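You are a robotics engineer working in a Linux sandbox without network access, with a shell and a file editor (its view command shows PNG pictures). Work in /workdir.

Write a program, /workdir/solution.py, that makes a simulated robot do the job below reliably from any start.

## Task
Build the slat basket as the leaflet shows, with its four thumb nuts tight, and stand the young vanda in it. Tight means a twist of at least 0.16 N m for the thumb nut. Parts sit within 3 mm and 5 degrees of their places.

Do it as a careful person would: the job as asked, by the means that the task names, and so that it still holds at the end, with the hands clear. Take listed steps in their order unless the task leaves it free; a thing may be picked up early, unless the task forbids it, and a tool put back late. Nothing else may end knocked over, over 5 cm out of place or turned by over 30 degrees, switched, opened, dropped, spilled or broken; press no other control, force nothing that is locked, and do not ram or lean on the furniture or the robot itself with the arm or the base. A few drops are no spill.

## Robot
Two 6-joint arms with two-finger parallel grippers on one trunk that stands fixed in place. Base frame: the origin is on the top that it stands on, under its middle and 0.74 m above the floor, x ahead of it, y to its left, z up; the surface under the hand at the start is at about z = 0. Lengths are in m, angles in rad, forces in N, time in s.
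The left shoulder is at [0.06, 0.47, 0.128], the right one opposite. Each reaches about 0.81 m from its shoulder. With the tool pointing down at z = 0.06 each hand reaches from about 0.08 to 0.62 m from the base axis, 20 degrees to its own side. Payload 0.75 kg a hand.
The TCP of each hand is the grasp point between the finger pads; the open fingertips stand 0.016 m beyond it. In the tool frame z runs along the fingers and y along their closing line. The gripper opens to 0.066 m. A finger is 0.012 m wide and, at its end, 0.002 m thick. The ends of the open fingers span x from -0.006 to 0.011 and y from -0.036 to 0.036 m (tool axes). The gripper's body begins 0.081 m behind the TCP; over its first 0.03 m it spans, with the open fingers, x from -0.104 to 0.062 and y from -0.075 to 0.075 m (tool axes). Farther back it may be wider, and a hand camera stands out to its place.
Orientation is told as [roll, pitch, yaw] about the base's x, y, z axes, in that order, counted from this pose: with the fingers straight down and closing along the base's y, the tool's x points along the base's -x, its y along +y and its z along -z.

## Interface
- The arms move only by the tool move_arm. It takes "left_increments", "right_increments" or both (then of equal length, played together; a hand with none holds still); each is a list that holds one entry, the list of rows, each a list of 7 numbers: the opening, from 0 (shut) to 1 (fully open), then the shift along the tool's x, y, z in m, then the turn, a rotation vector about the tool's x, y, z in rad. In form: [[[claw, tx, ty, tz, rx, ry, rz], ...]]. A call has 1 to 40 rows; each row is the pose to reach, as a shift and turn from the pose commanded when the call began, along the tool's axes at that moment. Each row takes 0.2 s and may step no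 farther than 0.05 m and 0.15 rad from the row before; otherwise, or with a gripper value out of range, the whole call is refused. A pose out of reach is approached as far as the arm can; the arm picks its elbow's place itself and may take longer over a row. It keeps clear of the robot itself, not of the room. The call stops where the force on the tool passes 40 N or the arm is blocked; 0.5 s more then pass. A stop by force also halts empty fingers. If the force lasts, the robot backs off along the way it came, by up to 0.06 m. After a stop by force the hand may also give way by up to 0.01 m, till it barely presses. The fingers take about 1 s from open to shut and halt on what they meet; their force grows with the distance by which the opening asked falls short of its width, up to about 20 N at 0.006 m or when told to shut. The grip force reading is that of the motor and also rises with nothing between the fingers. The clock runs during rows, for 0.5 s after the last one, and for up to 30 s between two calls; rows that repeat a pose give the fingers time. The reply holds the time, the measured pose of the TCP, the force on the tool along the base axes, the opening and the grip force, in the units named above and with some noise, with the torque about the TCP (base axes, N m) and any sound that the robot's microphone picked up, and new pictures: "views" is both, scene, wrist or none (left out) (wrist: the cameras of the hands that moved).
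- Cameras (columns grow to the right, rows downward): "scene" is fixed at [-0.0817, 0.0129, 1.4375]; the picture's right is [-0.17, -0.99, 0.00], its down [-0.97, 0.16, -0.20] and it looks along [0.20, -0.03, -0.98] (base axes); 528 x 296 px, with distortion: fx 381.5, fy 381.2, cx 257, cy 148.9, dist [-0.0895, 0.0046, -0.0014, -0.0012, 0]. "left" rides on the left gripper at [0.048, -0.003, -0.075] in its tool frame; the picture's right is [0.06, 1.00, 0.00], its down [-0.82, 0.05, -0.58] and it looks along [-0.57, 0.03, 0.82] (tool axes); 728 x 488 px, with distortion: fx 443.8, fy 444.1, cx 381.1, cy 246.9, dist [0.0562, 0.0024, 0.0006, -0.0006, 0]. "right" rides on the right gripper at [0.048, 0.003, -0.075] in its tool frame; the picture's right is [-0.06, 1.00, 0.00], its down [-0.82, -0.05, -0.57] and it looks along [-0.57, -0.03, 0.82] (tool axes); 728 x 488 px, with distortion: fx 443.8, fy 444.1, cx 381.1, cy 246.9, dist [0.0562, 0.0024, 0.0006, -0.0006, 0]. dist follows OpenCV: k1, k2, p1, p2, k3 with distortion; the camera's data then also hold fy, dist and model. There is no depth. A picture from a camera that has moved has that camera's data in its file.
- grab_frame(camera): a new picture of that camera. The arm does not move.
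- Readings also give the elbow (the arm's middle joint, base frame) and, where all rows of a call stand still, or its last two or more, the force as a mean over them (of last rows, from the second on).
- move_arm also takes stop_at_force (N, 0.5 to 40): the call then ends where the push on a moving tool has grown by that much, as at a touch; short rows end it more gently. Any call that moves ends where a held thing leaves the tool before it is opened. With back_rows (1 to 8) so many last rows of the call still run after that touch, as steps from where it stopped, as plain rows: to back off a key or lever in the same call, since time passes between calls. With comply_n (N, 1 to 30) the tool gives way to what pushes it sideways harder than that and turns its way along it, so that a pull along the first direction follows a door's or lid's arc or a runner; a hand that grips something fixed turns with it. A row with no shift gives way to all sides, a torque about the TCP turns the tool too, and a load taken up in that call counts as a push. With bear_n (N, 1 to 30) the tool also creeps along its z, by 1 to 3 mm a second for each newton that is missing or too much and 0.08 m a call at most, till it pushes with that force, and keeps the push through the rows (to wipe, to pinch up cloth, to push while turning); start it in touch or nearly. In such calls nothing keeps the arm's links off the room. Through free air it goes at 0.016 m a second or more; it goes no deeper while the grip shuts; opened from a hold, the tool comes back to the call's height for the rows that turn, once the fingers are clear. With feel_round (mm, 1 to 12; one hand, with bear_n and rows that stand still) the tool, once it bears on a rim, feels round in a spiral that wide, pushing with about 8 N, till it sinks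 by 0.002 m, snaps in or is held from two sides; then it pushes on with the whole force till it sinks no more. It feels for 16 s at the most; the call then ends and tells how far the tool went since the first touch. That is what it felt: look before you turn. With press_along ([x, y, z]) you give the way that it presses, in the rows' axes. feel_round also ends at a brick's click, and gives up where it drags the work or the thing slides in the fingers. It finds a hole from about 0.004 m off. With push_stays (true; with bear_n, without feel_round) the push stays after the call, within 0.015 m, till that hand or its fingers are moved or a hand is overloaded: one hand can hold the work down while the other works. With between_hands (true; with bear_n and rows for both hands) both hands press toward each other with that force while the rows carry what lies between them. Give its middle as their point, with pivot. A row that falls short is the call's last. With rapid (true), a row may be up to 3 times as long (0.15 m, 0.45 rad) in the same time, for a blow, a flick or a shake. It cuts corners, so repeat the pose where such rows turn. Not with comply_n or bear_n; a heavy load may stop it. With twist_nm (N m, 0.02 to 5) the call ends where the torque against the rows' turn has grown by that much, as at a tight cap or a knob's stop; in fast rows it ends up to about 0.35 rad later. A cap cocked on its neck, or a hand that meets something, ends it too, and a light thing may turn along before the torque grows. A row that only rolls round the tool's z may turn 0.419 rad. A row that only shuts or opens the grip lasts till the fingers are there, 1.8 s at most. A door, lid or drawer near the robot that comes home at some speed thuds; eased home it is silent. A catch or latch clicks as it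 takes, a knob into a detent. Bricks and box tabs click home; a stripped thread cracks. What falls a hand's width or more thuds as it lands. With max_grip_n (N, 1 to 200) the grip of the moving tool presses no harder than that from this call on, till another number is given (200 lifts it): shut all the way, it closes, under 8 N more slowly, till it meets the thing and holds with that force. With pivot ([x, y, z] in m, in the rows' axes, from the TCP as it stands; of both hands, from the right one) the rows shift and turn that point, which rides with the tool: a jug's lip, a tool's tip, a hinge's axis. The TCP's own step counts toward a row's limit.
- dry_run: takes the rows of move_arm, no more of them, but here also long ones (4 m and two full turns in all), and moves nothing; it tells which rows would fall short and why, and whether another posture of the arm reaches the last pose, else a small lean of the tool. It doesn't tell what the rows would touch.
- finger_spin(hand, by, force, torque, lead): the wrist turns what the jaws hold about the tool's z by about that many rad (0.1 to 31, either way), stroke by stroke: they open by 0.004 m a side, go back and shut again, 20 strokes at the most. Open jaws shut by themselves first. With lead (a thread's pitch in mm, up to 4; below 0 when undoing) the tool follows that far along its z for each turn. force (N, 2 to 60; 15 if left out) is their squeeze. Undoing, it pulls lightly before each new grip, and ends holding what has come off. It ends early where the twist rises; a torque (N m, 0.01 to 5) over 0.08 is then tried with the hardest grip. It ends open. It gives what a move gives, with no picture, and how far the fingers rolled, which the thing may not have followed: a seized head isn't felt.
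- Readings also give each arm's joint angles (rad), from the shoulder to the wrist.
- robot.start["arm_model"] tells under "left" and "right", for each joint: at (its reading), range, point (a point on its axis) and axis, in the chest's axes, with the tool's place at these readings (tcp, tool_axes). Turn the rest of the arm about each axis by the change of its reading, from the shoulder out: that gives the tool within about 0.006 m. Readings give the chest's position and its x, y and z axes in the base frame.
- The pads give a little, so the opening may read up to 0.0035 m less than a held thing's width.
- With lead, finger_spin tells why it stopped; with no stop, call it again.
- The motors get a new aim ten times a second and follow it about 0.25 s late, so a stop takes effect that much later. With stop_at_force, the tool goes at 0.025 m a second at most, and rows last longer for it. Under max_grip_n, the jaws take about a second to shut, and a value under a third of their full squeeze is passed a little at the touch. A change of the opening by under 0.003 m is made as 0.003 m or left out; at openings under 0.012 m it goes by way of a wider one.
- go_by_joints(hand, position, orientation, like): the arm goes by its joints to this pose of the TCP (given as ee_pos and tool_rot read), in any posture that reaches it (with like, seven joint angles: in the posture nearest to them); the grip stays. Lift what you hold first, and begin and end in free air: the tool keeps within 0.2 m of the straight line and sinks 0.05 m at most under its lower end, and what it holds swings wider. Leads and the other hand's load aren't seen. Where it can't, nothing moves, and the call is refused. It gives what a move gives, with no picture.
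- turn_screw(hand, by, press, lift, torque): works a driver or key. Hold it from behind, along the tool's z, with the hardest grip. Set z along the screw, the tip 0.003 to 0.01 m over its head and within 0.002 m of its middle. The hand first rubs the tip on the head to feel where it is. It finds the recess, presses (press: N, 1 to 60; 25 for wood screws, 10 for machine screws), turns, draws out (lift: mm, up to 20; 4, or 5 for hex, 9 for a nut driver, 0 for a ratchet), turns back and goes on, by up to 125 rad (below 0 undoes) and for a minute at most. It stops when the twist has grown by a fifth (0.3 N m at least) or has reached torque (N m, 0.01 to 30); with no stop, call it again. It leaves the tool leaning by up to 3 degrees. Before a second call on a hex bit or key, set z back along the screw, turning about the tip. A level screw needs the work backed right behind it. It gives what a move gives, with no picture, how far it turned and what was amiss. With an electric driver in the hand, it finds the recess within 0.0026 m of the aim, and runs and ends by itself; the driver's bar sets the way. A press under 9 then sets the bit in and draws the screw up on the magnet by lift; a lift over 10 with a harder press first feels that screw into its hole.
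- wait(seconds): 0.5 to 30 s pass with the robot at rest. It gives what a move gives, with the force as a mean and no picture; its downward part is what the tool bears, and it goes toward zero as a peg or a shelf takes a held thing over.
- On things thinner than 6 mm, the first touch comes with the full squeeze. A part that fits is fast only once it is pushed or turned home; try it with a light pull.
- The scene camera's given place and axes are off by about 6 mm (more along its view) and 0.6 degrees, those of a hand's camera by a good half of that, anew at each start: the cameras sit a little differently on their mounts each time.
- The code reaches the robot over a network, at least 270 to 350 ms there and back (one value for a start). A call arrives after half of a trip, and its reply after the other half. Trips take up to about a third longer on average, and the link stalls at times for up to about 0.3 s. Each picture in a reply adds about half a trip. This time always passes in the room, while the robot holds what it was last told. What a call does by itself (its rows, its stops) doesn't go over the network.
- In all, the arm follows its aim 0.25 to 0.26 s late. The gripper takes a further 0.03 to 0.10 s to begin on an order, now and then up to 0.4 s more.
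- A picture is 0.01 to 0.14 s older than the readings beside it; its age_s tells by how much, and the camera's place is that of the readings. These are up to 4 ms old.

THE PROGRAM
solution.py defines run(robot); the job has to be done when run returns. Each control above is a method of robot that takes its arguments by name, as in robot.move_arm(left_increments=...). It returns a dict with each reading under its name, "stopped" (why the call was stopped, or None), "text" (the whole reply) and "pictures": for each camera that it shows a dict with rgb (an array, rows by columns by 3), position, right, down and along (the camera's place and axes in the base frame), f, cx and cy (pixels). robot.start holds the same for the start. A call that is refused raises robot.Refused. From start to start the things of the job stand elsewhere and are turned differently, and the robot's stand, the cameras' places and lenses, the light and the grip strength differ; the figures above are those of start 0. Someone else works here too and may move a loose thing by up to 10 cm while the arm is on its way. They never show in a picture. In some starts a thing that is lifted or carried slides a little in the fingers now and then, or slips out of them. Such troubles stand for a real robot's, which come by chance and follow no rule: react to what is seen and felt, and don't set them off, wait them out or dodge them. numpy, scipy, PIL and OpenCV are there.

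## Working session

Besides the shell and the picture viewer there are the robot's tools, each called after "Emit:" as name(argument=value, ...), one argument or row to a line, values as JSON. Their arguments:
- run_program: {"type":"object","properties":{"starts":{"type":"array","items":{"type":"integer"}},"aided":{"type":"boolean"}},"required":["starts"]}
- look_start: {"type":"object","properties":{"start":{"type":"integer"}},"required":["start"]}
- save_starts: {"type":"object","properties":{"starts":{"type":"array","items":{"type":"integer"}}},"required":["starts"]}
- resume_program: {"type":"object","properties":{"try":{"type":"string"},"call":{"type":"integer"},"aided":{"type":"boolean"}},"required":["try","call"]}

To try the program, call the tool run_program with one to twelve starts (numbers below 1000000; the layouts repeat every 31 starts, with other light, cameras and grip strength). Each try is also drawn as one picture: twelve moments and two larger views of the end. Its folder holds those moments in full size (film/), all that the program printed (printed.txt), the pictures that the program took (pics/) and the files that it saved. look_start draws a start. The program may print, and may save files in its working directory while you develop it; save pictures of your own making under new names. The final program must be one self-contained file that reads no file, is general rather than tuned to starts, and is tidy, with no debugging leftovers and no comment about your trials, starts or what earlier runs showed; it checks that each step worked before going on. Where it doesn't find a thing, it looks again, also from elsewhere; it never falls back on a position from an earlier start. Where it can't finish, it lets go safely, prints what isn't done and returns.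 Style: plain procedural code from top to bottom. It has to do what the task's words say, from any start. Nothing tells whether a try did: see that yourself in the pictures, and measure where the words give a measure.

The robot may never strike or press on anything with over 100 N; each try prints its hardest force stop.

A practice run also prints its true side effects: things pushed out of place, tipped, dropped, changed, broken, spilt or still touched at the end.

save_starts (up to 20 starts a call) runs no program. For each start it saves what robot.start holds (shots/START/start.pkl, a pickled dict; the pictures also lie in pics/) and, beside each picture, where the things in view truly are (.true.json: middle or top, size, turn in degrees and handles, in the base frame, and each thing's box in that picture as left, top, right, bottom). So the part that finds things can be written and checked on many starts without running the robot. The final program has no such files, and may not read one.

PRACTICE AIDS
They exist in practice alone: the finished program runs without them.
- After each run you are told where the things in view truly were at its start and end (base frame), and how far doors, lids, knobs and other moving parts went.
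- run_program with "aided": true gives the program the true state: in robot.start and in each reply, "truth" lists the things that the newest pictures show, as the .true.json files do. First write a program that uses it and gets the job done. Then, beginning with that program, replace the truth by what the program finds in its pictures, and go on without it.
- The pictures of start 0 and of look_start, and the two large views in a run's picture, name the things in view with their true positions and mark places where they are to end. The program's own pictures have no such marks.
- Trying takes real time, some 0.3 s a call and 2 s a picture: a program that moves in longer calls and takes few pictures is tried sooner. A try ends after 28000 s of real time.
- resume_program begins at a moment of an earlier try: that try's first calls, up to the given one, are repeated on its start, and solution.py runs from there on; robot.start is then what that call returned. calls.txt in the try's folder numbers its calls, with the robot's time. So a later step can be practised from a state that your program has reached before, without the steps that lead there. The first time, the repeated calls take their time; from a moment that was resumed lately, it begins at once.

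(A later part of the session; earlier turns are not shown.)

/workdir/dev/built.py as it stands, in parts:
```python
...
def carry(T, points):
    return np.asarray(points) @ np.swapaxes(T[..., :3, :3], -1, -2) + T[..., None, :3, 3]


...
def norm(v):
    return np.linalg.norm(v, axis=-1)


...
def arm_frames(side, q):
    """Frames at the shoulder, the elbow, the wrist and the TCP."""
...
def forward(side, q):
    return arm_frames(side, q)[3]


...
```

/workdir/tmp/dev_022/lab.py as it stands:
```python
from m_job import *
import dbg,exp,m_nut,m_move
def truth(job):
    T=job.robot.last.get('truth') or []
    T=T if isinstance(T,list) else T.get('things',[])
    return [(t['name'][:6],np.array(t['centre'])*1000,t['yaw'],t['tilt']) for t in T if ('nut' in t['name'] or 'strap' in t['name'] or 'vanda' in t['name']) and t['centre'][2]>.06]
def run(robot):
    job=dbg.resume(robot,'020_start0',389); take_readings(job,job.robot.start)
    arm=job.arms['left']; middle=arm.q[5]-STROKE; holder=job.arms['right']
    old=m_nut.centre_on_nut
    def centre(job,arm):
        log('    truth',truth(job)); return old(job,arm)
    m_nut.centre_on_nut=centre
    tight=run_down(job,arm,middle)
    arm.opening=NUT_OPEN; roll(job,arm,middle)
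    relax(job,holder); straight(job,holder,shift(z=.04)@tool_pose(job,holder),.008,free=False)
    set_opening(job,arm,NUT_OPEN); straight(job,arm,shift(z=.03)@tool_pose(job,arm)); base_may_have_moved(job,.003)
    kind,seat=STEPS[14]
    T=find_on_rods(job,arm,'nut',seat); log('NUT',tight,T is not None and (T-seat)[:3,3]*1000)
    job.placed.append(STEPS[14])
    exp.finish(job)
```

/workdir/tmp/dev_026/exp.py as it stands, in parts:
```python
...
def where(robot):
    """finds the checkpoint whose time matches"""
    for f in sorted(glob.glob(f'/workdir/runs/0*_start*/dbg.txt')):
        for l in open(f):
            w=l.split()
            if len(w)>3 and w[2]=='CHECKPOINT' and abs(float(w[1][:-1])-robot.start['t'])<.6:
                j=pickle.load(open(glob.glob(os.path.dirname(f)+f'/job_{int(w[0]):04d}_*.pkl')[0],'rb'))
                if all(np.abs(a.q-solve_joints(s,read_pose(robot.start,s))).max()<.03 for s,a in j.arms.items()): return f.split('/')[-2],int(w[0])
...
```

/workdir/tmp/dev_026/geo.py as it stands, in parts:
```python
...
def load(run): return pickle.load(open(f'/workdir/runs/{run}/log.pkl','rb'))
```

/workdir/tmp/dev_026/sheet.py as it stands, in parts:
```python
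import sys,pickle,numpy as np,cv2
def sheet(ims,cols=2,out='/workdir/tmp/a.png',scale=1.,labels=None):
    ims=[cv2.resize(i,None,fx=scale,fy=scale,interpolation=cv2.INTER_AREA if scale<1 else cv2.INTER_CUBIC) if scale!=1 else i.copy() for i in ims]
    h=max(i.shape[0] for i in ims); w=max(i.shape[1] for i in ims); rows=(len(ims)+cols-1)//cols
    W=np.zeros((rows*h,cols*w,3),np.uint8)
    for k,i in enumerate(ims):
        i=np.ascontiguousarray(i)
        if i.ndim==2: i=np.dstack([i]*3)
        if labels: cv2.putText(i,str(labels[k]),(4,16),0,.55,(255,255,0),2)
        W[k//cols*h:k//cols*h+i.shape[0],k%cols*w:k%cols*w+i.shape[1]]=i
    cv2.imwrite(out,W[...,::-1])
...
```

```bash
cd /workdir; cat tmp/t38.py; cat dev/lab.py; cat tmp/ed.py
```

```text
import sys; sys.path.insert(0,'/workdir/dev')
from m_job import *
import pickle
np.set_printoptions(precision=3,suppress=True,linewidth=200)
B,OK=pickle.load(open('tmp/self.pkl','rb'))
job=Record(room=shift(.35),); job.mean,job.cover=new_belief()
rows=[]
for side,q,az,z,yaw,lean,sway in B:
    sh,el,wr,tcp=arm_frames(side,q)
    c=clearance(job,side,q,hand_solids(.029),FIXTURES,-1)[0]
    rows.append((z,norm(tcp[:2,3]-SHOULDER[side][:2]),norm(wr[:2,3]-SHOULDER[side][:2]),wr[2,3],wrap(yaw-az),lean,az*(1 if side=='left' else -1),c,q[1],q[2],q[4],q[5]))
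rows=np.array(rows)
for z in (.015,.06,.12,.2):
    r=rows[rows[:,0]==z]; r=r[np.argsort(r[:,4])]
    print(z,len(r)); print(r[::max(1,len(r)//45),1:])
from m_job import *
import dbg,rec,time,pickle,os
def run(robot):
    dice=np.random.default_rng(os.getpid()+int(time.time()*1000)%100000); t0=time.time()
    job=begin(robot); out=[]
    while time.time()-t0<150:
        side=SIDES[dice.integers(2)]; sg=1 if side=='left' else -1; arm=job.arms[side]
        az=sg*dice.uniform(-2.1,.7); z=dice.choice([.015,.015,.015,.06,.12,.2]); yaw,lean,sway=dice.uniform([-np.pi,-.65,-.2],[np.pi,.65,.2])
        r=np.arange(.30,.055,-.01); T=hand_pose(SHOULDER[side][0]+r*np.cos(az),SHOULDER[side][1]+r*np.sin(az),z,yaw,lean,sway)
        q=solve_joints(side,T)
        if joint_room(q[0])<.05: continue
        via=np.linspace(arm.command,q[0],9)[1:-1]; via[:,1]-=.25*np.sin(np.linspace(0,np.pi,9))[1:-1]
        poses=np.vstack([forward(side,via),T]); origin=inverse(forward(side,arm.command))
        rows=[[.44,*map(float,pose_twist(origin@P))] for P in poses]
        try: rep=robot.dry_run(**{side+'_increments':[rows]})
        except robot.Refused as e: rep=dict(text='REFUSED '+str(e))
        out.append((side,az,z,yaw,lean,sway,solve_joints(side,poses),rep))
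    pickle.dump(out,open('dry.pkl','wb')); print(len(out))
def sub(f,a,b):
    s=open(f).read(); assert s.count(a)==1,(f,a,s.count(a)); open(f,'w').write(s.replace(a,b))
def between(f,a,b,new):
    s=open(f).read(); i=s.index(a); j=s.index(b,i) if b else len(s); open(f,'w').write(s[:i]+new+s[j:])
F,L,P,N,J,M,R,PL,E,SH=['/workdir/dev/m_%s.py'%n for n in 'find look part nut job move rods plan est shape'.split()]
```

```bash
cd /workdir; cat > tmp/t39.py <<'E'
import sys; sys.path.insert(0,'/workdir/dev')
from m_job import *
import pickle
np.set_printoptions(precision=3,suppress=True,linewidth=200)
B,OK=pickle.load(open('tmp/self.pkl','rb'))
print(len(B),len(OK),B[0],OK[0])
def feats(side,q):
    sh,el,wr,tcp=arm_frames(side,q)
    S=SHOULDER[side]
    out=[]
    for back in (0,.04,.08,.11,.14,.17,.2):
        p=carry(tcp,np.array([[0,0,-back]]))[0]
        out.append(norm(p-S))
    return out
for name,L in (('B',B),('OK',OK)):
    f=np.array([feats(r[0],r[1]) for r in L])
    print(name); print(np.percentile(f,[0,1,5,25,50,75,95,99,100],axis=0))
E
python3 tmp/t39.py
```

```text
492 9699 ('left', array([ 0.296,  0.007,  2.499, -0.085,  1.173, -0.297]), 0.18380856353475972, np.float64(0.015), np.float64(0.680185959740701), np.float64(-0.5289574232085046), np.float64(0.11836069502221414)) ('left', array([ 0.251,  0.401,  1.876, -0.103,  1.397, -0.352]))
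B
[[0.067 0.065 0.084 0.105 0.109 0.12  0.124]
 [0.07  0.076 0.096 0.113 0.128 0.139 0.143]
 [0.09  0.096 0.11  0.124 0.142 0.154 0.163]
 [0.155 0.145 0.152 0.156 0.165 0.176 0.19 ]
 [0.188 0.175 0.172 0.174 0.18  0.191 0.205]
 [0.212 0.194 0.185 0.185 0.193 0.206 0.225]
 [0.243 0.218 0.199 0.198 0.209 0.227 0.252]
 [0.274 0.248 0.228 0.217 0.213 0.238 0.266]
 [0.283 0.257 0.234 0.221 0.222 0.245 0.271]]
OK
[[0.07  0.066 0.084 0.103 0.109 0.12  0.124]
 [0.094 0.106 0.119 0.134 0.149 0.162 0.172]
 [0.115 0.132 0.154 0.163 0.173 0.184 0.197]
 [0.19  0.19  0.195 0.204 0.216 0.228 0.241]
 [0.238 0.233 0.234 0.24  0.25  0.264 0.281]
 [0.278 0.273 0.274 0.28  0.29  0.305 0.322]
 [0.311 0.307 0.317 0.33  0.346 0.365 0.386]
 [0.321 0.322 0.339 0.358 0.377 0.399 0.422]
 [0.321 0.338 0.37  0.394 0.42  0.446 0.472]]
```

```bash
cd /workdir; cat > tmp/t39.py <<'E'
import sys; sys.path.insert(0,'/workdir/dev')
from m_job import *
import pickle
import matplotlib; matplotlib.use('Agg'); import matplotlib.pyplot as plt
np.set_printoptions(precision=3,suppress=True,linewidth=200)
B,OK=pickle.load(open('tmp/self.pkl','rb'))
qb=np.array([r[1] for r in B]); qo=np.array([r[1] for r in OK])
fig,ax=plt.subplots(2,3,figsize=(18,11))
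for a,(i,j) in zip(ax.flat,[(4,2),(1,2),(3,2),(5,2),(1,4),(3,4)]):
    a.plot(qo[:,i],qo[:,j],'g.',ms=2); a.plot(qb[:,i],qb[:,j],'r.',ms=5); a.set_xlabel('q%d'%i); a.set_ylabel('q%d'%j)
plt.tight_layout(); plt.savefig('tmp/a.png',dpi=80)
E
python3 tmp/t39.py
```

```text
Traceback (most recent call last):
  File "/workdir/tmp/t39.py", line 4, in <module>
    import matplotlib; matplotlib.use('Agg'); import matplotlib.pyplot as plt
    ^^^^^^^^^^^^^^^^^
ModuleNotFoundError: No module named 'matplotlib'
```

```bash
cd /workdir; cat > tmp/plot.py <<'E'
import cv2,numpy as np
def scatter(sets,title,size=(520,420)):
    im=np.full((size[1],size[0],3),255,np.uint8)
    allp=np.vstack([s[0] for s in sets]); lo,hi=allp.min(0),allp.max(0); hi=np.where(hi>lo,hi,lo+1)
    px=lambda p:np.c_[40+(p[:,0]-lo[0])/(hi[0]-lo[0])*(size[0]-50),size[1]-25-(p[:,1]-lo[1])/(hi[1]-lo[1])*(size[1]-45)].astype(int)
    for k in range(6):
        v=lo+(hi-lo)*k/5; x,y=px(v[None])[0]
        cv2.line(im,(x,20),(x,size[1]-25),(225,225,225)); cv2.line(im,(40,y),(size[0]-10,y),(225,225,225))
        cv2.putText(im,'%.3g'%v[0],(x-15,size[1]-8),0,.38,(0,0,0)); cv2.putText(im,'%.3g'%v[1],(0,y+4),0,.38,(0,0,0))
    for p,c,r in sets:
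        for x,y in px(p): cv2.circle(im,(int(x),int(y)),r,c,-1)
    cv2.putText(im,title,(60,14),0,.5,(0,0,0)); return im
def grid(ims,cols,path='/workdir/tmp/a.png'):
    while len(ims)%cols: ims.append(np.full_like(ims[0],255))
    cv2.imwrite(path,np.vstack([np.hstack(ims[k:k+cols]) for k in range(0,len(ims),cols)]))
E
cat > tmp/t39.py <<'E'
import sys; sys.path.insert(0,'/workdir/dev'); sys.path.insert(0,'/workdir/tmp')
from m_job import *
import pickle
from plot import *
B,OK=pickle.load(open('tmp/self.pkl','rb'))
qb=np.array([r[1] for r in B]); qo=np.array([r[1] for r in OK])
grid([scatter([(qo[:,[i,j]],(0,160,0),1),(qb[:,[i,j]],(0,0,255),2)],'x q%d y q%d'%(i,j)) for i,j in [(4,2),(1,2),(3,2),(5,2),(1,4),(3,4)]],3)
E
python3 tmp/t39.py
```

```text
(no output)
```

View /workdir/tmp/a.png

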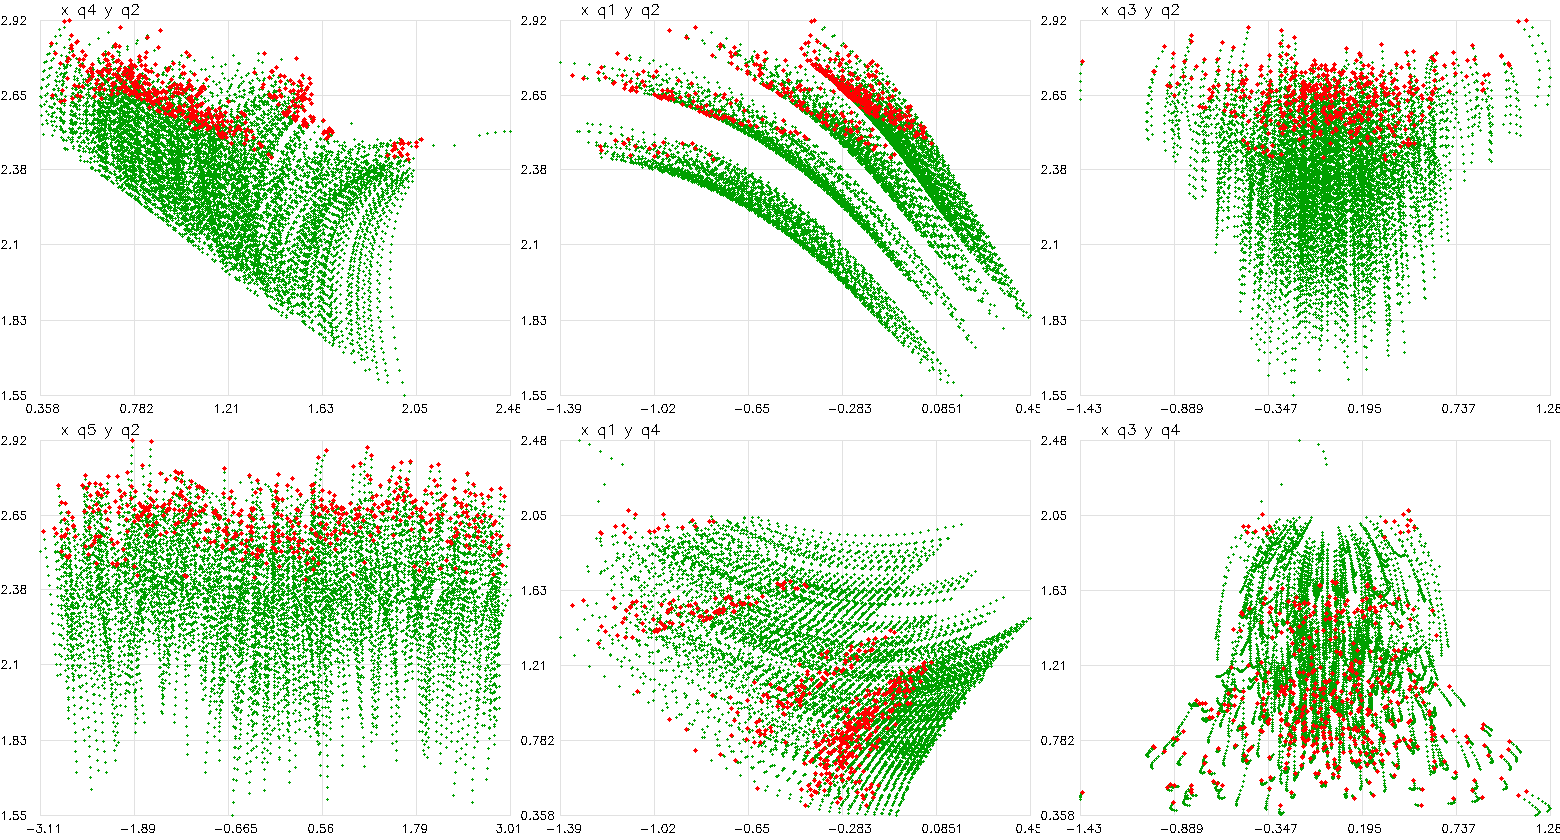

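```bash
cd /workdir; cat > tmp/t39.py <<'E'
import sys; sys.path.insert(0,'/workdir/dev'); sys.path.insert(0,'/workdir/tmp')
from m_job import *
import pickle
from plot import *
from scipy.optimize import least_squares
np.set_printoptions(precision=3,suppress=True,linewidth=200)
B,OK=pickle.load(open('tmp/self.pkl','rb'))
def local(L):
    out=[]
    for r in L:
        T=forward(r[0],r[1]); T[:2,3]-=SHOULDER[r[0]][:2]; out.append(T)
    return np.array(out)
Tb,To=local(B),local(OK)
def dist(T,p,K,M):
    # K spheres on the hand (x,|y|,z,r), M spheres on the foot axis (x,z,r)
    h=p[:4*K].reshape(K,4); f=p[4*K:].reshape(M,3)
    c=carry(T,np.vstack([h[:,:3],h[:,:3]*[1,-1,1]])); r=np.r_[h[:,3],h[:,3]]
    fc=np.c_[f[:,0],0*f[:,0],f[:,1]]
    return (norm(c[:,:,None]-fc)-r[:,None]-f[:,2]).min((1,2))
best=None
rng=np.random.default_rng(0)
for K,M in ((1,1),(2,2),(3,2),(4,3)):
  best=None
  for k in range(12):
    p0=np.r_[np.c_[rng.normal(0,.03,K),rng.uniform(0,.05,K),rng.uniform(-.2,0,K),np.full(K,.06)].ravel(),np.c_[np.zeros(M),rng.uniform(0,.14,M),np.full(M,.08)].ravel()]
    def res(p): return np.r_[(dist(Tb,p,K,M)+.004),np.minimum(dist(To[::2],p,K,M),0)*1.0,.002*(p-p0)]
    s=least_squares(res,p0,loss='soft_l1',f_scale=.005,max_nfev=60)
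    if best is None or s.cost<best.cost: best=s
  p=best.x; d=dist(Tb,p,K,M); o=dist(To,p,K,M)
  print(K,M,best.cost); print(p[:4*K].reshape(K,4),p[4*K:].reshape(M,3)); print(np.percentile(d,[0,1,5,50,95,99,100])*1000,np.percentile(o,[0,.1,1,5])*1000)
E
OMP_NUM_THREADS=1 timeout 550 python3 tmp/t39.py
```

```text
1 1 0.019556199489571144
[[-0.002  0.029 -0.07   0.072]] [[0.001 0.045 0.092]]
[-25.811 -17.634 -13.452  -1.629  50.182  60.466  69.828] [-25.811 -15.174  -7.611   3.234]
2 2 0.011253009944141336
[[ 0.001  0.034 -0.061  0.034]
 [-0.032  0.    -0.187  0.078]] [[-0.007  0.198  0.03 ]
 [ 0.002  0.043  0.122]]
[-22.1   -15.824 -13.111  -1.805  12.037  20.342  26.365] [-21.914 -13.963  -7.344   2.525]
3 2 0.009457106055860705
[[-0.    -0.035 -0.042  0.037]
 [-0.07  -0.    -0.168  0.062]
 [ 0.     0.039 -0.082  0.049]] [[-0.005  0.197  0.016]
 [ 0.002  0.036  0.111]]
[-25.18  -15.143 -12.22   -1.907   9.388  17.291  24.895] [-22.161 -14.214  -6.854   2.425]
4 3 0.008258708301513328
[[-0.     0.037 -0.079  0.066]
 [-0.108 -0.028 -0.136  0.029]
 [ 0.003 -0.03  -0.     0.021]
 [-0.001  0.036 -0.054  0.058]] [[ 0.002  0.034  0.096]
 [ 0.002  0.04   0.081]
 [ 0.     0.207 -0.003]]
[-21.921 -14.566 -10.82   -2.161   9.068  16.149  24.076] [-18.416 -12.126  -6.363   2.408]
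```

```bash
cd /workdir; cat > tmp/t40.py <<'E'
import sys; sys.path.insert(0,'/workdir/dev'); sys.path.insert(0,'/workdir/tmp')
from m_job import *
import pickle
from plot import *
from scipy.optimize import least_squares
np.set_printoptions(precision=3,suppress=True,linewidth=200)
B,OK=pickle.load(open('tmp/self.pkl','rb'))
def local(L):
    out=[];E=[]
    for r in L:
        fr=arm_frames(r[0],r[1]); T=fr[3].copy(); T[:2,3]-=SHOULDER[r[0]][:2]; out.append(T); E.append(fr[1][:3,3]-SHOULDER[r[0]])
    return np.array(out),np.array(E)
(Tb,Eb),(To,Eo)=local(B),local(OK)
def dist(T,E,p,K):
    h=p[:4*K].reshape(K,4); f=p[4*K:]
    c=carry(T,np.vstack([h[:,:3],h[:,:3]*[1,-1,1]])); r=np.r_[h[:,3],h[:,3]]
    foot=norm(c-[0,0,f[0]])-r-f[1]
    o=c-[0,0,.128]; t=np.clip((o*E[:,None]).sum(-1)/(E*E).sum(-1)[:,None],0,1)
    arm=norm(o-t[...,None]*E[:,None])-r-f[2]
    return np.minimum(foot,arm).min(1), (foot.min(1)<arm.min(1))
rng=np.random.default_rng(0)
for K in (2,3):
  best=None
  for k in range(14):
    p0=np.r_[np.c_[rng.normal(0,.03,K),rng.uniform(0,.05,K),rng.uniform(-.2,0,K),np.full(K,.05)].ravel(),.04,.11,.06]
    def res(p): return np.r_[(dist(Tb,Eb,p,K)[0]+.004),np.minimum(dist(To[::2],Eo[::2],p,K)[0],0)*1.0,.002*(p-p0)]
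    s=least_squares(res,p0,loss='soft_l1',f_scale=.005,max_nfev=60)
    if best is None or s.cost<best.cost: best=s
  p=best.x; d,w=dist(Tb,Eb,p,K); o=dist(To,Eo,p,K)[0]
  print(K,best.cost,w.mean()); print(p[:4*K].reshape(K,4),p[4*K:]); print(np.percentile(d,[0,1,5,50,95,99,100])*1000,np.percentile(o,[0,.1,1,5])*1000)
az=np.array([r[2]*(1 if r[0]=='left' else -1) for r in B]); z=np.array([r[3] for r in B]); qb=np.array([r[1] for r in B])
grid([scatter([(np.c_[v,d],(0,0,255),2)],n) for n,v in (('az',az),('z',z),('q5',qb[:,5]),('q4',qb[:,4]),('q3',qb[:,3]),('i',np.arange(len(B))))],3)
E
OMP_NUM_THREADS=1 timeout 550 python3 tmp/t40.py
```

```text
2 0.011800509853639054 0.9024390243902439
[[ 0.     0.036 -0.058  0.032]
 [-0.032  0.    -0.181  0.077]] [0.042 0.124 0.055]
[-22.187 -16.4   -13.366  -1.586  13.338  19.709  29.163] [-19.48  -14.34   -7.595   2.883]
3 0.00901808834688486 0.9044715447154471
[[ 0.001  0.04  -0.026  0.039]
 [-0.12   0.038 -0.123  0.007]
 [-0.     0.037 -0.083  0.065]] [0.029 0.101 0.031]
[-16.571 -15.461 -12.693  -2.103   8.264  16.446  23.254] [-23.291 -14.047  -7.077   3.   ]
```

View /workdir/tmp/a.png

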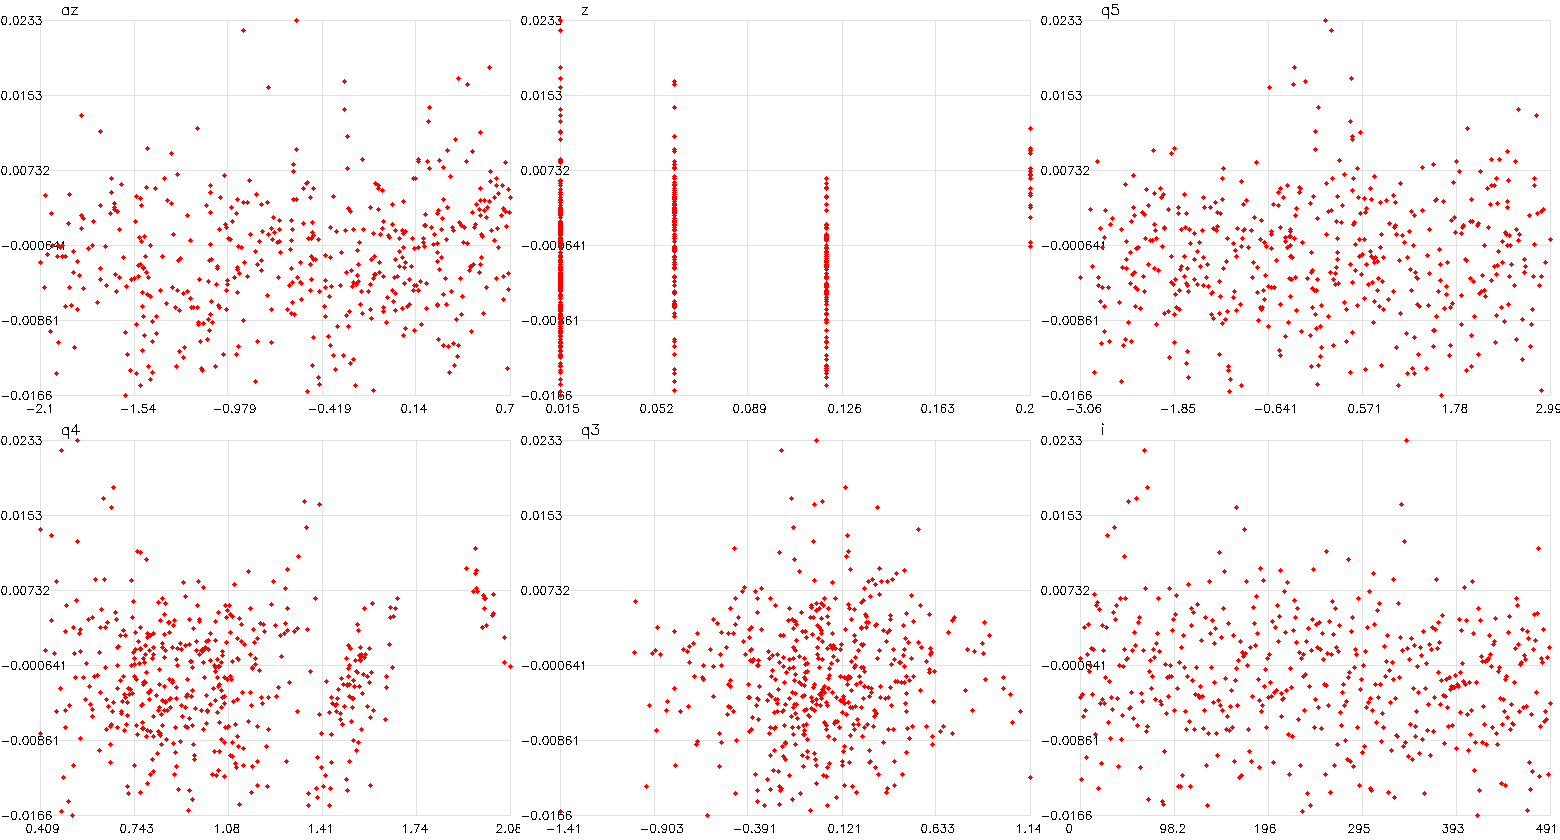

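```bash
cd /workdir; ls runs | tail -30; python3 - <<'E'
import pickle,glob
f=sorted(glob.glob('runs/027*/dry.pkl'))[0]
o=pickle.load(open(f,'rb'))
for r in o[:4]: print(r[-1])
E
cat tmp/mock2.py
```

```text
017_start7
018_start7
019_start7
020_start0
020_start13
020_start2
020_start3
020_start7
020_start8
021_start0
022_start0
023_start0
024_start0
025_start0
026_start32
026_start33
026_start34
026_start35
026_start36
026_start37
026_start38
026_start39
026_start40
026_start41
026_start42
026_start43
027_start0
027_start1
027_start2
027_start3
{'stopped': None, 'text': "left hand would fall short: row 23, 24, 25, 26, 27, 28, 29, 30, 31, 32 (row 23: the arm would meet the robot's body; short by 0.004 m and 0.0 rad; no clear posture reaches the last pose from here)", 'left hand would fall short': "row 23, 24, 25, 26, 27, 28, 29, 30, 31, 32 (row 23: the arm would meet the robot's body; short by 0.004 m and 0.0 rad; no clear posture reaches the last pose from here)", 'truth': [{'name': 'dark slat', 'centre': [0.456, -0.209, 0.007], 'size': [0.15, 0.016, 0.014], 'yaw': -1.0, 'tilt': 0, 'foot_top_z': [0.0, 0.014]}, {'name': 'dark slat', 'centre': [0.429, -0.162, 0.007], 'size': [0.15, 0.016, 0.014], 'yaw': -1.0, 'tilt': 0, 'foot_top_z': [0.0, 0.014]}, {'name': 'pale slat', 'centre': [0.45, 0.315, 0.007], 'size': [0.15, 0.016, 0.014], 'yaw': 154.0, 'tilt': 0, 'foot_top_z': [0.0, 0.014]}, {'name': 'pale slat', 'centre': [0.275, 0.216, 0.007], 'size': [0.15, 0.016, 0.014], 'yaw': 0.0, 'tilt': 0, 'foot_top_z': [0.0, 0.014]}, {'name': 'pale slat', 'centre': [0.337, -0.1, 0.007], 'size': [0.15, 0.016, 0.014], 'yaw': -16.0, 'tilt': 0, 'foot_top_z': [0.0, 0.014]}, {'name': 'pale slat', 'centre': [0.263, -0.154, 0.007], 'size': [0.15, 0.016, 0.014], 'yaw': -1.0, 'tilt': 0, 'foot_top_z':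 [0.0, 0.014]}, {'name': 'dark slat', 'centre': [0.447, 0.196, 0.007], 'size': [0.15, 0.016, 0.014], 'yaw': -7.0, 'tilt': 0, 'foot_top_z': [0.0, 0.014]}, {'name': 'dark slat', 'centre': [0.221, 0.398, 0.007], 'size': [0.15, 0.016, 0.014], 'yaw': -175.0, 'tilt': 0, 'foot_top_z': [0.0, 0.014]}, {'name': 'pale slat', 'centre': [0.107, 0.175, 0.007], 'size': [0.15, 0.016, 0.014], 'yaw': 157.0, 'tilt': 0, 'foot_top_z': [0.0, 0.014]}, {'name': 'pale slat', 'centre': [0.23, -0.295, 0.007], 'size': [0.15, 0.016, 0.014], 'yaw': 178.0, 'tilt': 0, 'foot_top_z': [0.0, 0.014]}, {'name': 'pale slat', 'centre': [0.214, -0.197, 0.007], 'size': [0.15, 0.016, 0.014], 'yaw': -3.0, 'tilt': 0, 'foot_top_z': [0.0, 0.014]}, {'name': 'pale slat', 'centre': [0.24, 0.256, 0.007], 'size': [0.15, 0.016, 0.014], 'yaw': 1.0, 'tilt': 0, 'foot_top_z': [0.0, 0.014]}, {'name': 'hanger strap', 'centre': [0.288, 0.316, 0.03], 'size': [0.15, 0.016, 0.061], 'yaw': -8.0, 'tilt': 0, 'foot_top_z': [0.0, 0.061]}, {'name': 'hanger strap', 'centre': [0.262, -0.249, 0.03], 'size': [0.15, 0.016, 0.061], 'yaw': 175.0, 'tilt': 0, 'foot_top_z': [0.0, 0.061]}, {'name': 'young vanda', 'centre': [0.295, -0.412, 0.1], 'size': [0.158, 0.058, 0.199], 'yaw': -68.0, 'tilt': 0, 'foot_top_z': [0.0, 0.199]}, {'name': 'thumb nut', 'centre': [0.375, 0.144, 0.006], 'size': [0.023, 0.023, 0.012], 'yaw': -80.0, 'tilt': 0, 'foot_top_z': [0.0, 0.012]}], 'pictures': {}}
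{'stopped': None, 'text': 'every row is in reach', 'every row is in reach': '', 'truth': [{'name': 'dark slat', 'centre': [0.456, -0.209, 0.007], 'size': [0.15, 0.016, 0.014], 'yaw': -1.0, 'tilt': 0, 'foot_top_z': [0.0, 0.014]}, {'name': 'dark slat', 'centre': [0.429, -0.162, 0.007], 'size': [0.15, 0.016, 0.014], 'yaw': -1.0, 'tilt': 0, 'foot_top_z': [0.0, 0.014]}, {'name': 'pale slat', 'centre': [0.45, 0.315, 0.007], 'size': [0.15, 0.016, 0.014], 'yaw': 154.0, 'tilt': 0, 'foot_top_z': [0.0, 0.014]}, {'name': 'pale slat', 'centre': [0.275, 0.216, 0.007], 'size': [0.15, 0.016, 0.014], 'yaw': 0.0, 'tilt': 0, 'foot_top_z': [0.0, 0.014]}, {'name': 'pale slat', 'centre': [0.337, -0.1, 0.007], 'size': [0.15, 0.016, 0.014], 'yaw': -16.0, 'tilt': 0, 'foot_top_z': [0.0, 0.014]}, {'name': 'pale slat', 'centre': [0.263, -0.154, 0.007], 'size': [0.15, 0.016, 0.014], 'yaw': -1.0, 'tilt': 0, 'foot_top_z': [0.0, 0.014]}, {'name': 'dark slat', 'centre': [0.447, 0.196, 0.007], 'size': [0.15, 0.016, 0.014], 'yaw': -7.0, 'tilt': 0, 'foot_top_z': [0.0, 0.014]}, {'name': 'dark slat', 'centre': [0.221, 0.398, 0.007], 'size': [0.15, 0.016, 0.014], 'yaw': -175.0, 'tilt': 0, 'foot_top_z': [0.0, 0.014]}, {'name': 'pale slat', 'centre': [0.107, 0.175, 0.007], 'size': [0.15, 0.016, 0.014], 'yaw': 157.0, 'tilt': 0, 'foot_top_z': [0.0, 0.014]}, {'name': 'pale slat', 'centre': [0.23, -0.295, 0.007], 'size': [0.15, 0.016, 0.014], 'yaw': 178.0, 'tilt': 0, 'foot_top_z': [0.0, 0.014]}, {'name': 'pale slat', 'centre': [0.214, -0.197, 0.007], 'size': [0.15, 0.016, 0.014], 'yaw': -3.0, 'tilt': 0, 'foot_top_z': [0.0, 0.014]}, {'name': 'pale slat', 'centre': [0.24, 0.256, 0.007], 'size': [0.15, 0.016, 0.014], 'yaw': 1.0, 'tilt': 0, 'foot_top_z': [0.0, 0.014]}, {'name': 'hanger strap', 'centre': [0.288, 0.316,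 0.03], 'size': [0.15, 0.016, 0.061], 'yaw': -8.0, 'tilt': 0, 'foot_top_z': [0.0, 0.061]}, {'name': 'hanger strap', 'centre': [0.262, -0.249, 0.03], 'size': [0.15, 0.016, 0.061], 'yaw': 175.0, 'tilt': 0, 'foot_top_z': [0.0, 0.061]}, {'name': 'young vanda', 'centre': [0.295, -0.412, 0.1], 'size': [0.158, 0.058, 0.199], 'yaw': -68.0, 'tilt': 0, 'foot_top_z': [0.0, 0.199]}, {'name': 'thumb nut', 'centre': [0.375, 0.144, 0.006], 'size': [0.023, 0.023, 0.012], 'yaw': -80.0, 'tilt': 0, 'foot_top_z': [0.0, 0.012]}], 'pictures': {}}
{'stopped': None, 'text': "left hand would fall short: row 22, 23, 24, 25, 26, 27, 28, 29, 30, 31, 32 (row 22: the arm would meet the robot's body; short by 0.01 m and 0.0 rad; no clear posture reaches the last pose from here)", 'left hand would fall short': "row 22, 23, 24, 25, 26, 27, 28, 29, 30, 31, 32 (row 22: the arm would meet the robot's body; short by 0.01 m and 0.0 rad; no clear posture reaches the last pose from here)", 'truth': [{'name': 'dark slat', 'centre': [0.456, -0.209, 0.007], 'size': [0.15, 0.016, 0.014], 'yaw': -1.0, 'tilt': 0, 'foot_top_z': [0.0, 0.014]}, {'name': 'dark slat', 'centre': [0.429, -0.162, 0.007], 'size': [0.15, 0.016, 0.014], 'yaw': -1.0, 'tilt': 0, 'foot_top_z': [0.0, 0.014]}, {'name': 'pale slat', 'centre': [0.45, 0.315, 0.007], 'size': [0.15, 0.016, 0.014], 'yaw': 154.0, 'tilt': 0, 'foot_top_z': [0.0, 0.014]}, {'name': 'pale slat', 'centre': [0.275, 0.216, 0.007], 'size': [0.15, 0.016, 0.014], 'yaw': 0.0, 'tilt': 0, 'foot_top_z': [0.0, 0.014]}, {'name': 'pale slat', 'centre': [0.337, -0.1, 0.007], 'size': [0.15, 0.016, 0.014], 'yaw': -16.0, 'tilt': 0, 'foot_top_z': [0.0, 0.014]}, {'name': 'pale slat', 'centre': [0.263, -0.154, 0.007], 'size': [0.15, 0.016, 0.014], 'yaw': -1.0, 'tilt': 0, 'foot_top_z': [0.0, 0.014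]}, {'name': 'dark slat', 'centre': [0.447, 0.196, 0.007], 'size': [0.15, 0.016, 0.014], 'yaw': -7.0, 'tilt': 0, 'foot_top_z': [0.0, 0.014]}, {'name': 'dark slat', 'centre': [0.221, 0.398, 0.007], 'size': [0.15, 0.016, 0.014], 'yaw': -175.0, 'tilt': 0, 'foot_top_z': [0.0, 0.014]}, {'name': 'pale slat', 'centre': [0.107, 0.175, 0.007], 'size': [0.15, 0.016, 0.014], 'yaw': 157.0, 'tilt': 0, 'foot_top_z': [0.0, 0.014]}, {'name': 'pale slat', 'centre': [0.23, -0.295, 0.007], 'size': [0.15, 0.016, 0.014], 'yaw': 178.0, 'tilt': 0, 'foot_top_z': [0.0, 0.014]}, {'name': 'pale slat', 'centre': [0.214, -0.197, 0.007], 'size': [0.15, 0.016, 0.014], 'yaw': -3.0, 'tilt': 0, 'foot_top_z': [0.0, 0.014]}, {'name': 'pale slat', 'centre': [0.24, 0.256, 0.007], 'size': [0.15, 0.016, 0.014], 'yaw': 1.0, 'tilt': 0, 'foot_top_z': [0.0, 0.014]}, {'name': 'hanger strap', 'centre': [0.288, 0.316, 0.03], 'size': [0.15, 0.016, 0.061], 'yaw': -8.0, 'tilt': 0, 'foot_top_z': [0.0, 0.061]}, {'name': 'hanger strap', 'centre': [0.262, -0.249, 0.03], 'size': [0.15, 0.016, 0.061], 'yaw': 175.0, 'tilt': 0, 'foot_top_z': [0.0, 0.061]}, {'name': 'young vanda', 'centre': [0.295, -0.412, 0.1], 'size': [0.158, 0.058, 0.199], 'yaw': -68.0, 'tilt': 0, 'foot_top_z': [0.0, 0.199]}, {'name': 'thumb nut', 'centre': [0.375, 0.144, 0.006], 'size': [0.023, 0.023, 0.012], 'yaw': -80.0, 'tilt': 0, 'foot_top_z': [0.0, 0.012]}], 'pictures': {}}
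{'stopped': None, 'text': "right hand would fall short: row 20, 21, 22, 23, 24, 25, 26, 27, 28, 29, 30, 31, 32 (row 20: the arm would meet the robot's body; short by 0.007 m and 0.0 rad; no clear posture reaches the last pose from here)", 'right hand would fall short': "row 20, 21, 22, 23, 24, 25, 26, 27, 28, 29, 30, 31, 32 (row 20: the arm would meet the robot's body; short by 0.007 m and 0.0 rad; no clear posture reaches the last pose from here)", 'truth': [{'name': 'dark slat', 'centre': [0.456, -0.209, 0.007], 'size': [0.15, 0.016, 0.014], 'yaw': -1.0, 'tilt': 0, 'foot_top_z': [0.0, 0.014]}, {'name': 'dark slat', 'centre': [0.429, -0.162, 0.007], 'size': [0.15, 0.016, 0.014], 'yaw': -1.0, 'tilt': 0, 'foot_top_z': [0.0, 0.014]}, {'name': 'pale slat', 'centre': [0.45, 0.315, 0.007], 'size': [0.15, 0.016, 0.014], 'yaw': 154.0, 'tilt': 0, 'foot_top_z': [0.0, 0.014]}, {'name': 'pale slat', 'centre': [0.275, 0.216, 0.007], 'size': [0.15, 0.016, 0.014], 'yaw': 0.0, 'tilt': 0, 'foot_top_z': [0.0, 0.014]}, {'name': 'pale slat', 'centre': [0.337, -0.1, 0.007], 'size': [0.15, 0.016, 0.014], 'yaw': -16.0, 'tilt': 0, 'foot_top_z': [0.0, 0.014]}, {'name': 'pale slat', 'centre': [0.263, -0.154, 0.007], 'size': [0.15, 0.016, 0.014], 'yaw': -1.0, 'tilt': 0, 'foot_top_z': [0.0, 0.014]}, {'name': 'dark slat', 'centre': [0.447, 0.196, 0.007], 'size': [0.15, 0.016, 0.014], 'yaw': -7.0, 'tilt': 0, 'foot_top_z': [0.0, 0.014]}, {'name': 'dark slat', 'centre': [0.221, 0.398, 0.007], 'size': [0.15, 0.016, 0.014], 'yaw': -175.0, 'tilt': 0, 'foot_top_z': [0.0, 0.014]}, {'name': 'pale slat', 'centre': [0.107, 0.175, 0.007], 'size': [0.15, 0.016, 0.014], 'yaw': 157.0, 'tilt': 0, 'foot_top_z': [0.0, 0.014]}, {'name': 'pale slat', 'centre': [0.23, -0.295, 0.007], 'size': [0.15, 0.016, 0.014], 'yaw':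 178.0, 'tilt': 0, 'foot_top_z': [0.0, 0.014]}, {'name': 'pale slat', 'centre': [0.214, -0.197, 0.007], 'size': [0.15, 0.016, 0.014], 'yaw': -3.0, 'tilt': 0, 'foot_top_z': [0.0, 0.014]}, {'name': 'pale slat', 'centre': [0.24, 0.256, 0.007], 'size': [0.15, 0.016, 0.014], 'yaw': 1.0, 'tilt': 0, 'foot_top_z': [0.0, 0.014]}, {'name': 'hanger strap', 'centre': [0.288, 0.316, 0.03], 'size': [0.15, 0.016, 0.061], 'yaw': -8.0, 'tilt': 0, 'foot_top_z': [0.0, 0.061]}, {'name': 'hanger strap', 'centre': [0.262, -0.249, 0.03], 'size': [0.15, 0.016, 0.061], 'yaw': 175.0, 'tilt': 0, 'foot_top_z': [0.0, 0.061]}, {'name': 'young vanda', 'centre': [0.295, -0.412, 0.1], 'size': [0.158, 0.058, 0.199], 'yaw': -68.0, 'tilt': 0, 'foot_top_z': [0.0, 0.199]}, {'name': 'thumb nut', 'centre': [0.375, 0.144, 0.006], 'size': [0.023, 0.023, 0.012], 'yaw': -80.0, 'tilt': 0, 'foot_top_z': [0.0, 0.012]}], 'pictures': {}}
# planner over all layouts: perfect kinematics, places from the saved truth
import sys; sys.path.insert(0,'/workdir/dev')
import json,pickle,time,m_job,m_part,m_look,m_move,m_nut,m_find,m_rods; from m_job import *
for m in (m_job,m_part,m_look,m_move,m_nut,m_find,m_rods): m.log=lambda *a:None
K={'dark slat':'dark','pale slat':'pale','hanger strap':'strap','young vanda':'vanda','thumb nut':'nut'}
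def mkjob(s):
    st=pickle.load(open(f'/workdir/shots/{s}/start.pkl','rb'))
    job=Record(arms={side:new_arm(side) for side in SIDES},things=[],placed=[],grey={},last_place={},surveyed=True,base_known=True,stuck=False,vanda_tries=0,dice=np.random.default_rng(1),names=0,t=0)
    job.mean,job.cover=new_belief(); sc=scene_view(st['pictures']['scene']); job.grey['scene']=table_grey(job,[sc])
    seen=[]
    for c in ['scene','left','right']:
        for t in json.load(open(f'/workdir/shots/{s}/pics/000_{c}.true.json'))['things']:
            if t['centre'] not in [u['centre'] for u in seen]: seen.append(t)
    g=[g for g in base_guesses(job,sc) if abs(g[0,3]-.353)<.035]
    if not g: return None
    g=g[0]; g[0,3]=.355
    job.base=add_thing(job,'base',g); job.room=shift(*g[:2,3]); job.leaflet=np.array([.188,0]); job.leaflet_balls=leaflet_balls(job.room@shift(*job.leaflet))
    for t in seen: add_thing(job,K[t['name']],flat_pose(*t['centre'][:2],np.radians(t['yaw'])))
    for sd,a in job.arms.items(): a.q=park_joints(sd); a.command=a.q+a.sag; a.parked=True
    return job
def fake_rows(job,arm,commands,*a,**o):
    arm.command=commands[-1]; arm.q=arm.command-arm.sag-arm.edge*arm.play; arm.parked=False; job.t+=.2*len(commands)+.9; return None
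m_move.play_rows=fake_rows
def fake_move(job,things,seat,later):
    p=plan_move(job,things,seat,later) if things else None
    if p: out.append(f'M{p.thing.kind}{"" if later is job else "C"}:{p.arm.side[0]}{p.cost:.1f}'); put_thing(job,p.thing,p.spot)
    elif things: out.append(f'NOMOVE{"" if later is job else "C"} '+str([(t.kind,(job.mean[t.slot]*1000).round()) for t in things]))
    return bool(p)
m_job.move_part=fake_move
if __name__=='__main__':
  for s in map(int,sys.argv[1:]):
    job=mkjob(s); t0=time.time(); out=[]
    if job is None: print(s,'no base'); continue
    b0=(job.mean[job.base.slot]*1000).round()
    while len(job.placed)<19:
        n=len(job.placed)
        if n in (0,2,4,6): clear_corners(job)
        if n==12:
            sl=handy_shift(job); put_thing(job,job.base,sl@pose_of(job,job.base)); out.append(f'slide{(sl[:2,3]*1000).round()}')
        kind,seat=next_step(job)
        things=[t for t in job.things if t.kind==kind]
        if not things: add_thing(job,kind,free_spots(job,kind)[0]); things=job.things[-1:]; out.append('+')
        p=plan_part(job,kind,seat)
        if p is None and fake_move(job,things,seat,job): p=plan_part(job,kind,seat)
        if p is None: out.append(f'FAIL{n}'); drop_thing(job,things[0]); job.placed.append((kind,seat)); continue
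        arm=p.arm; free_hand(job,arm); ok=travel(job,arm,joints_for(job,arm.side,backed_off(kind,pose_of(job,p.thing)@p.end@p.grip)),opening=FULL_OPEN)
        drop_thing(job,p.thing); arm.load=Record(kind=kind,pose=inverse(p.grip)); arm.opening=0; arm.width=.016
        if kind=='vanda':
            straight(job,arm,shift(z=HOVER)@pose_of(job,p.thing)@p.end@p.grip); q=joints_for(job,arm.side,shift(z=.095)@pose_of(job,job.base)@p.seat@p.grip)
        else: q=seat_joints(job,arm,p.seat,ROD_TOP); q[1]-=.028
        ok2=travel(job,arm,q); arm.load=None; ok3=True
        if kind=='nut':
            arm.q=joints_for(job,arm.side,shift(z=.006)@pose_of(job,job.base)@p.seat@p.grip); h=other_arm(job,arm); ok3=0
            for _ in range(4):
                sp=plan_press(job,h,arm,seat)
                if sp is not None and travel(job,h,joints_for(job,h.side,shift(z=.03)@pose_of(job,job.base)@sp),opening=.0001): ok3=True; break
            arm.q=joints_for(job,arm.side,shift(z=.036)@pose_of(job,job.base)@p.seat@p.grip)
        job.placed.append((kind,seat))
        if not(ok and ok2 and ok3) or p.cost>5: out.append(f"{n}:{arm.side[0]}{p.cost:.1f}{'' if ok and ok2 and ok3 else (ok,ok2,ok3)}")
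    print(s,b0,*out,'cpu',round(time.time()-t0),flush=True)
```

```bash
cd /workdir; grep -n "SHORT\|FIX\|PLAN strap\|STOPPED\|move \|take .* strap" runs/026_start36/dbg.txt | cut -c1-260 | head -30; echo; grep -n "SHORT\|FIX\|PLAN strap\|STOPPED\|move \|take .* strap" runs/026_start37/dbg.txt | cut -c1-260 | head -30
```

```text
17:34 138s STOPPED stopped in row 15 (right hand): the held thing left the tool; the commanded pose is now the measured one M [-5. -8. -4.] lead [  20.1  260.5 -100.1    1.  -191.4 -315.2] []
219:178 472s move ('right', 20, np.float64(2.0), array([120., -40.]))
394:308 739s PLAN strap 12 right 2 2.37 grip [-34.    0.   16.1] axis [ -5.    0.  -99.9] drop 0
395:309 744s take right strap 2 True [0.1 0.1 1. ]
396:310 745s SHORT [  13.3  -24.  -109.7    3.5  106.6  -24.3] [ 0.6 -0.5  2.8  0.   0.9  2.2] [ 0.4 -0.5  4.1]
397:312 748s PLAN strap 12 right 2 3.66 grip [-34.    0.   17.1] axis [ 14.9   0.  -98.9] drop 0
398:313 750s take right strap 2 True [0.1 0.1 0.1]
399:314 752s SHORT [ -6.8 -73.6 -73.1   4.4 119.7 -18.1] [ 0.8 -0.4  2.7 -0.2  1.   2.5] [-2.  -3.4 -1.8]
400:316 754s PLAN strap 12 right 2 5.21 grip [-24.    0.   14.3] axis [-56.5   0.  -82.5] drop 0
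401:317 755s STOPPED stopped in row 2 (right hand): the arm was blocked (hand on the robot's body); the commanded pose is now the measured one M [-11.  22.  -3.] lead [  109.7   200.8    52.8  -229.3   225.4 -2928.5] []
402:321 767s SHORT [ 42.3 -61.1 -92.7 -14.5 141.5   7.1] [ 0.9 -0.3  2.6 -0.4  1.3 -0.5] [-0.5  2.1  4.1]
403:321 767s FIX REFUSED it found no way there; nothing moved
404:321 767s PLAN strap 12 right 2 7.45 grip [-34.    0.   18.1] axis [ 52.3   0.  -85.3] drop 0
405:322 773s STOPPED stopped in row 24 (right hand): the arm was blocked (arm near the robot's body); the commanded pose is now the measured one M [20. -1. -2.] lead [  39.4   95.9   40.8   71.8 -139.   934.6] []
406:325 777s SHORT [ -31.  -102.4    7.1  -64.7  136.5 -933.8] [ 1.  -0.2  2.5 -0.3  1.3  2.8] [ 3.6  6.5 -1.3]
407:326 779s PLAN strap 12 right 2 9.38 grip [-34.    0.   16.1] axis [ -5.    0.  -99.9] drop 0
408:327 780s SHORT [ 382.   317.1 -196.3 -375.2  445.7 -356.7] [ 0.6 -0.6  2.7  0.   1.   2.2] [ 2.6  6.1 -0.1]
409:330 784s STOPPED stopped in row 1 (right hand): the arm was blocked (hand on the robot's body); the commanded pose is now the measured one M [13.  9. -2.] lead [-374.6 -312.5  209.1  373.3 -465.   359.6] []
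410:331 785s PLAN strap 12 right 2 10.66 grip [-34.    0.   17.1] axis [ 14.9   0.  -98.9] drop 0
411:332 787s SHORT [ 190.3  189.7 -112.7 -211.9  370.  -627.9] [ 0.8 -0.5  2.6 -0.1  1.1  2.5] [0.1 1.1 1.9]
412:332 787s FIX REFUSED it found no way there; nothing moved
413:334 790s SHORT [ 187.7  190.6 -113.3 -211.1  373.4 -628.3] [ 0.8 -0.5  2.6 -0.1  1.1  2.5] [-1.7 -0.9  3.6]
414:335 791s PLAN strap 12 right 2 12.21 grip [-24.    0.   14.3] axis [-56.5   0.  -82.5] drop 0
415:336 795s STOPPED stopped in row 16 (right hand): the arm was blocked (arm near the robot's body); the commanded pose is now the measured one M [18. -7.  8.] lead [  -55.7    89.    141.1    11.   -254.3 -1389.8] []
416:336 795s FIX REFUSED it found no way there; nothing moved
417:338 799s SHORT [  46.2  -81.3 -107.    -4.   239.7 1323.7] [ 0.9 -0.3  2.6 -0.4  1.3 -0.5] [-0.5  0.6  4.5]
418:338 799s FIX REFUSED it found no way there; nothing moved
419:338 799s PLAN strap 12 right 2 14.45 grip [-34.    0.   18.1] axis [ 52.3   0.  -85.3] drop 0
420:339 803s STOPPED stopped in row 16 (right hand): the arm was blocked (arm near the robot's body); the commanded pose is now the measured one M [21. -3. -2.] lead [  65.8  158.4  107.3   15.9 -295.1  490.5] []
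421:342 808s SHORT [ -34.  -120.7  -21.8   -2.6  218.1 -344.3] [ 1.  -0.2  2.5 -0.3  1.3  2.8] [0.8 1.5 3.9]

14:27 123s move ('left', 5, np.float64(0.9575096681714058), array([140.,  80.]))
15:29 134s take left strap 5 True [0.2 0.3 1.6]
328:270 704s PLAN strap 12 left 21 1.46 grip [-24.    0.   16.1] axis [-14.9   0.  -98.9] drop 0
329:271 708s take left strap 21 True [-0.2  0.2  4.9]
357:291 749s PLAN strap 13 left 19 1.73 grip [-24.    0.   16.1] axis [-14.9   0.  -98.9] drop 0
358:292 757s take left strap 19 True [-0.3  0.1 -2.1]
362:300 773s PLAN strap 13 left 23 1.85 grip [-24.    0.   16.1] axis [-14.9   0.  -98.9] drop 0
363:301 776s take left strap 23 True [ 0.1  0.1 -0.2]
364:302 778s SHORT [  -5.7 -106.5 -105.   -17.9  238.7  -36.4] [-1.2 -0.5  2.7 -0.2  0.9 -1. ] [ 0.5 -1.1  1.8]
365:304 780s PLAN strap 13 left 23 2.90 grip [-24.    0.   16.1] axis [-14.9   0.  -98.9] drop 0
366:305 782s SHORT [   67.9     6.5   -16.4  -355.1   135.2 -2888. ] [-1.3 -0.5  2.7  0.1  1.   1.8] [  1.1 -14.9   0.4]
367:308 786s SHORT [   71.     26.6    26.4  -337.9    69.7 -2855.6] [-1.3 -0.5  2.7  0.1  1.   1.8] [ 0.9 -1.7  3.7]
368:308 786s FIX REFUSED it found no way there; nothing moved
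369:308 786s PLAN strap 13 left 23 4.24 grip [-34.    0.   16.4] axis [  5.    0.  -99.9] drop 0
370:309 794s take left strap 23 True [ 0.5  0.2 -0.1]
374:317 810s PLAN strap 13 left 24 2.50 grip [-34.    0.   16.4] axis [  5.    0.  -99.9] drop 0
375:318 813s take left strap 24 True [ 0.5  0.1 -0.6]
376:319 814s SHORT [ -28.8 -121.1 -128.3   82.7  263.8    2.3] [-0.9 -0.5  2.7 -0.1  0.9  2.1] [-0.4 -0.7  3.2]
377:319 814s FIX REFUSED it found no way there; nothing moved
378:320 817s PLAN strap 13 left 24 3.82 grip [-34.    0.   17.6] axis [ 24.7   0.  -96.9] drop 0
379:321 819s take left strap 24 True [-0.  -0.1 -0.5]
380:324 826s SHORT [   1.3 -153.6  -55.    18.   246.2  -68.1] [-0.7 -0.3  2.7 -0.3  0.9  2.4] [ 2.  -0.1  4.1]
381:324 826s FIX REFUSED it found no way there; nothing moved
382:325 828s PLAN strap 13 left 24 5.35 grip [-24.    0.   14.3] axis [-56.5   0.  -82.5] drop 0
383:326 829s STOPPED stopped in row 3 (left hand): the arm was blocked (arm near the robot's body); the commanded pose is now the measured one M [34. -1.  7.] lead [   36.3   215.8   163.2  -250.      5.7 -2878.8] []
384:329 839s take left strap 24 True [ 0.  -0.1  0.3]
385:330 841s SHORT [  -3.8 -122.4  -43.7   28.3  153.8  -49.7] [-0.7 -0.2  2.7 -0.5  1.1 -0.5] [0.5 0.  4.1]
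386:330 841s FIX REFUSED it found no way there; nothing moved
387:331 842s PLAN strap 13 left 24 7.03 grip [-34.    0.   18.1] axis [ 52.3   0.  -85.3] drop 0
388:332 850s take left strap 24 True [-0.  -0.1 -0.2]
```

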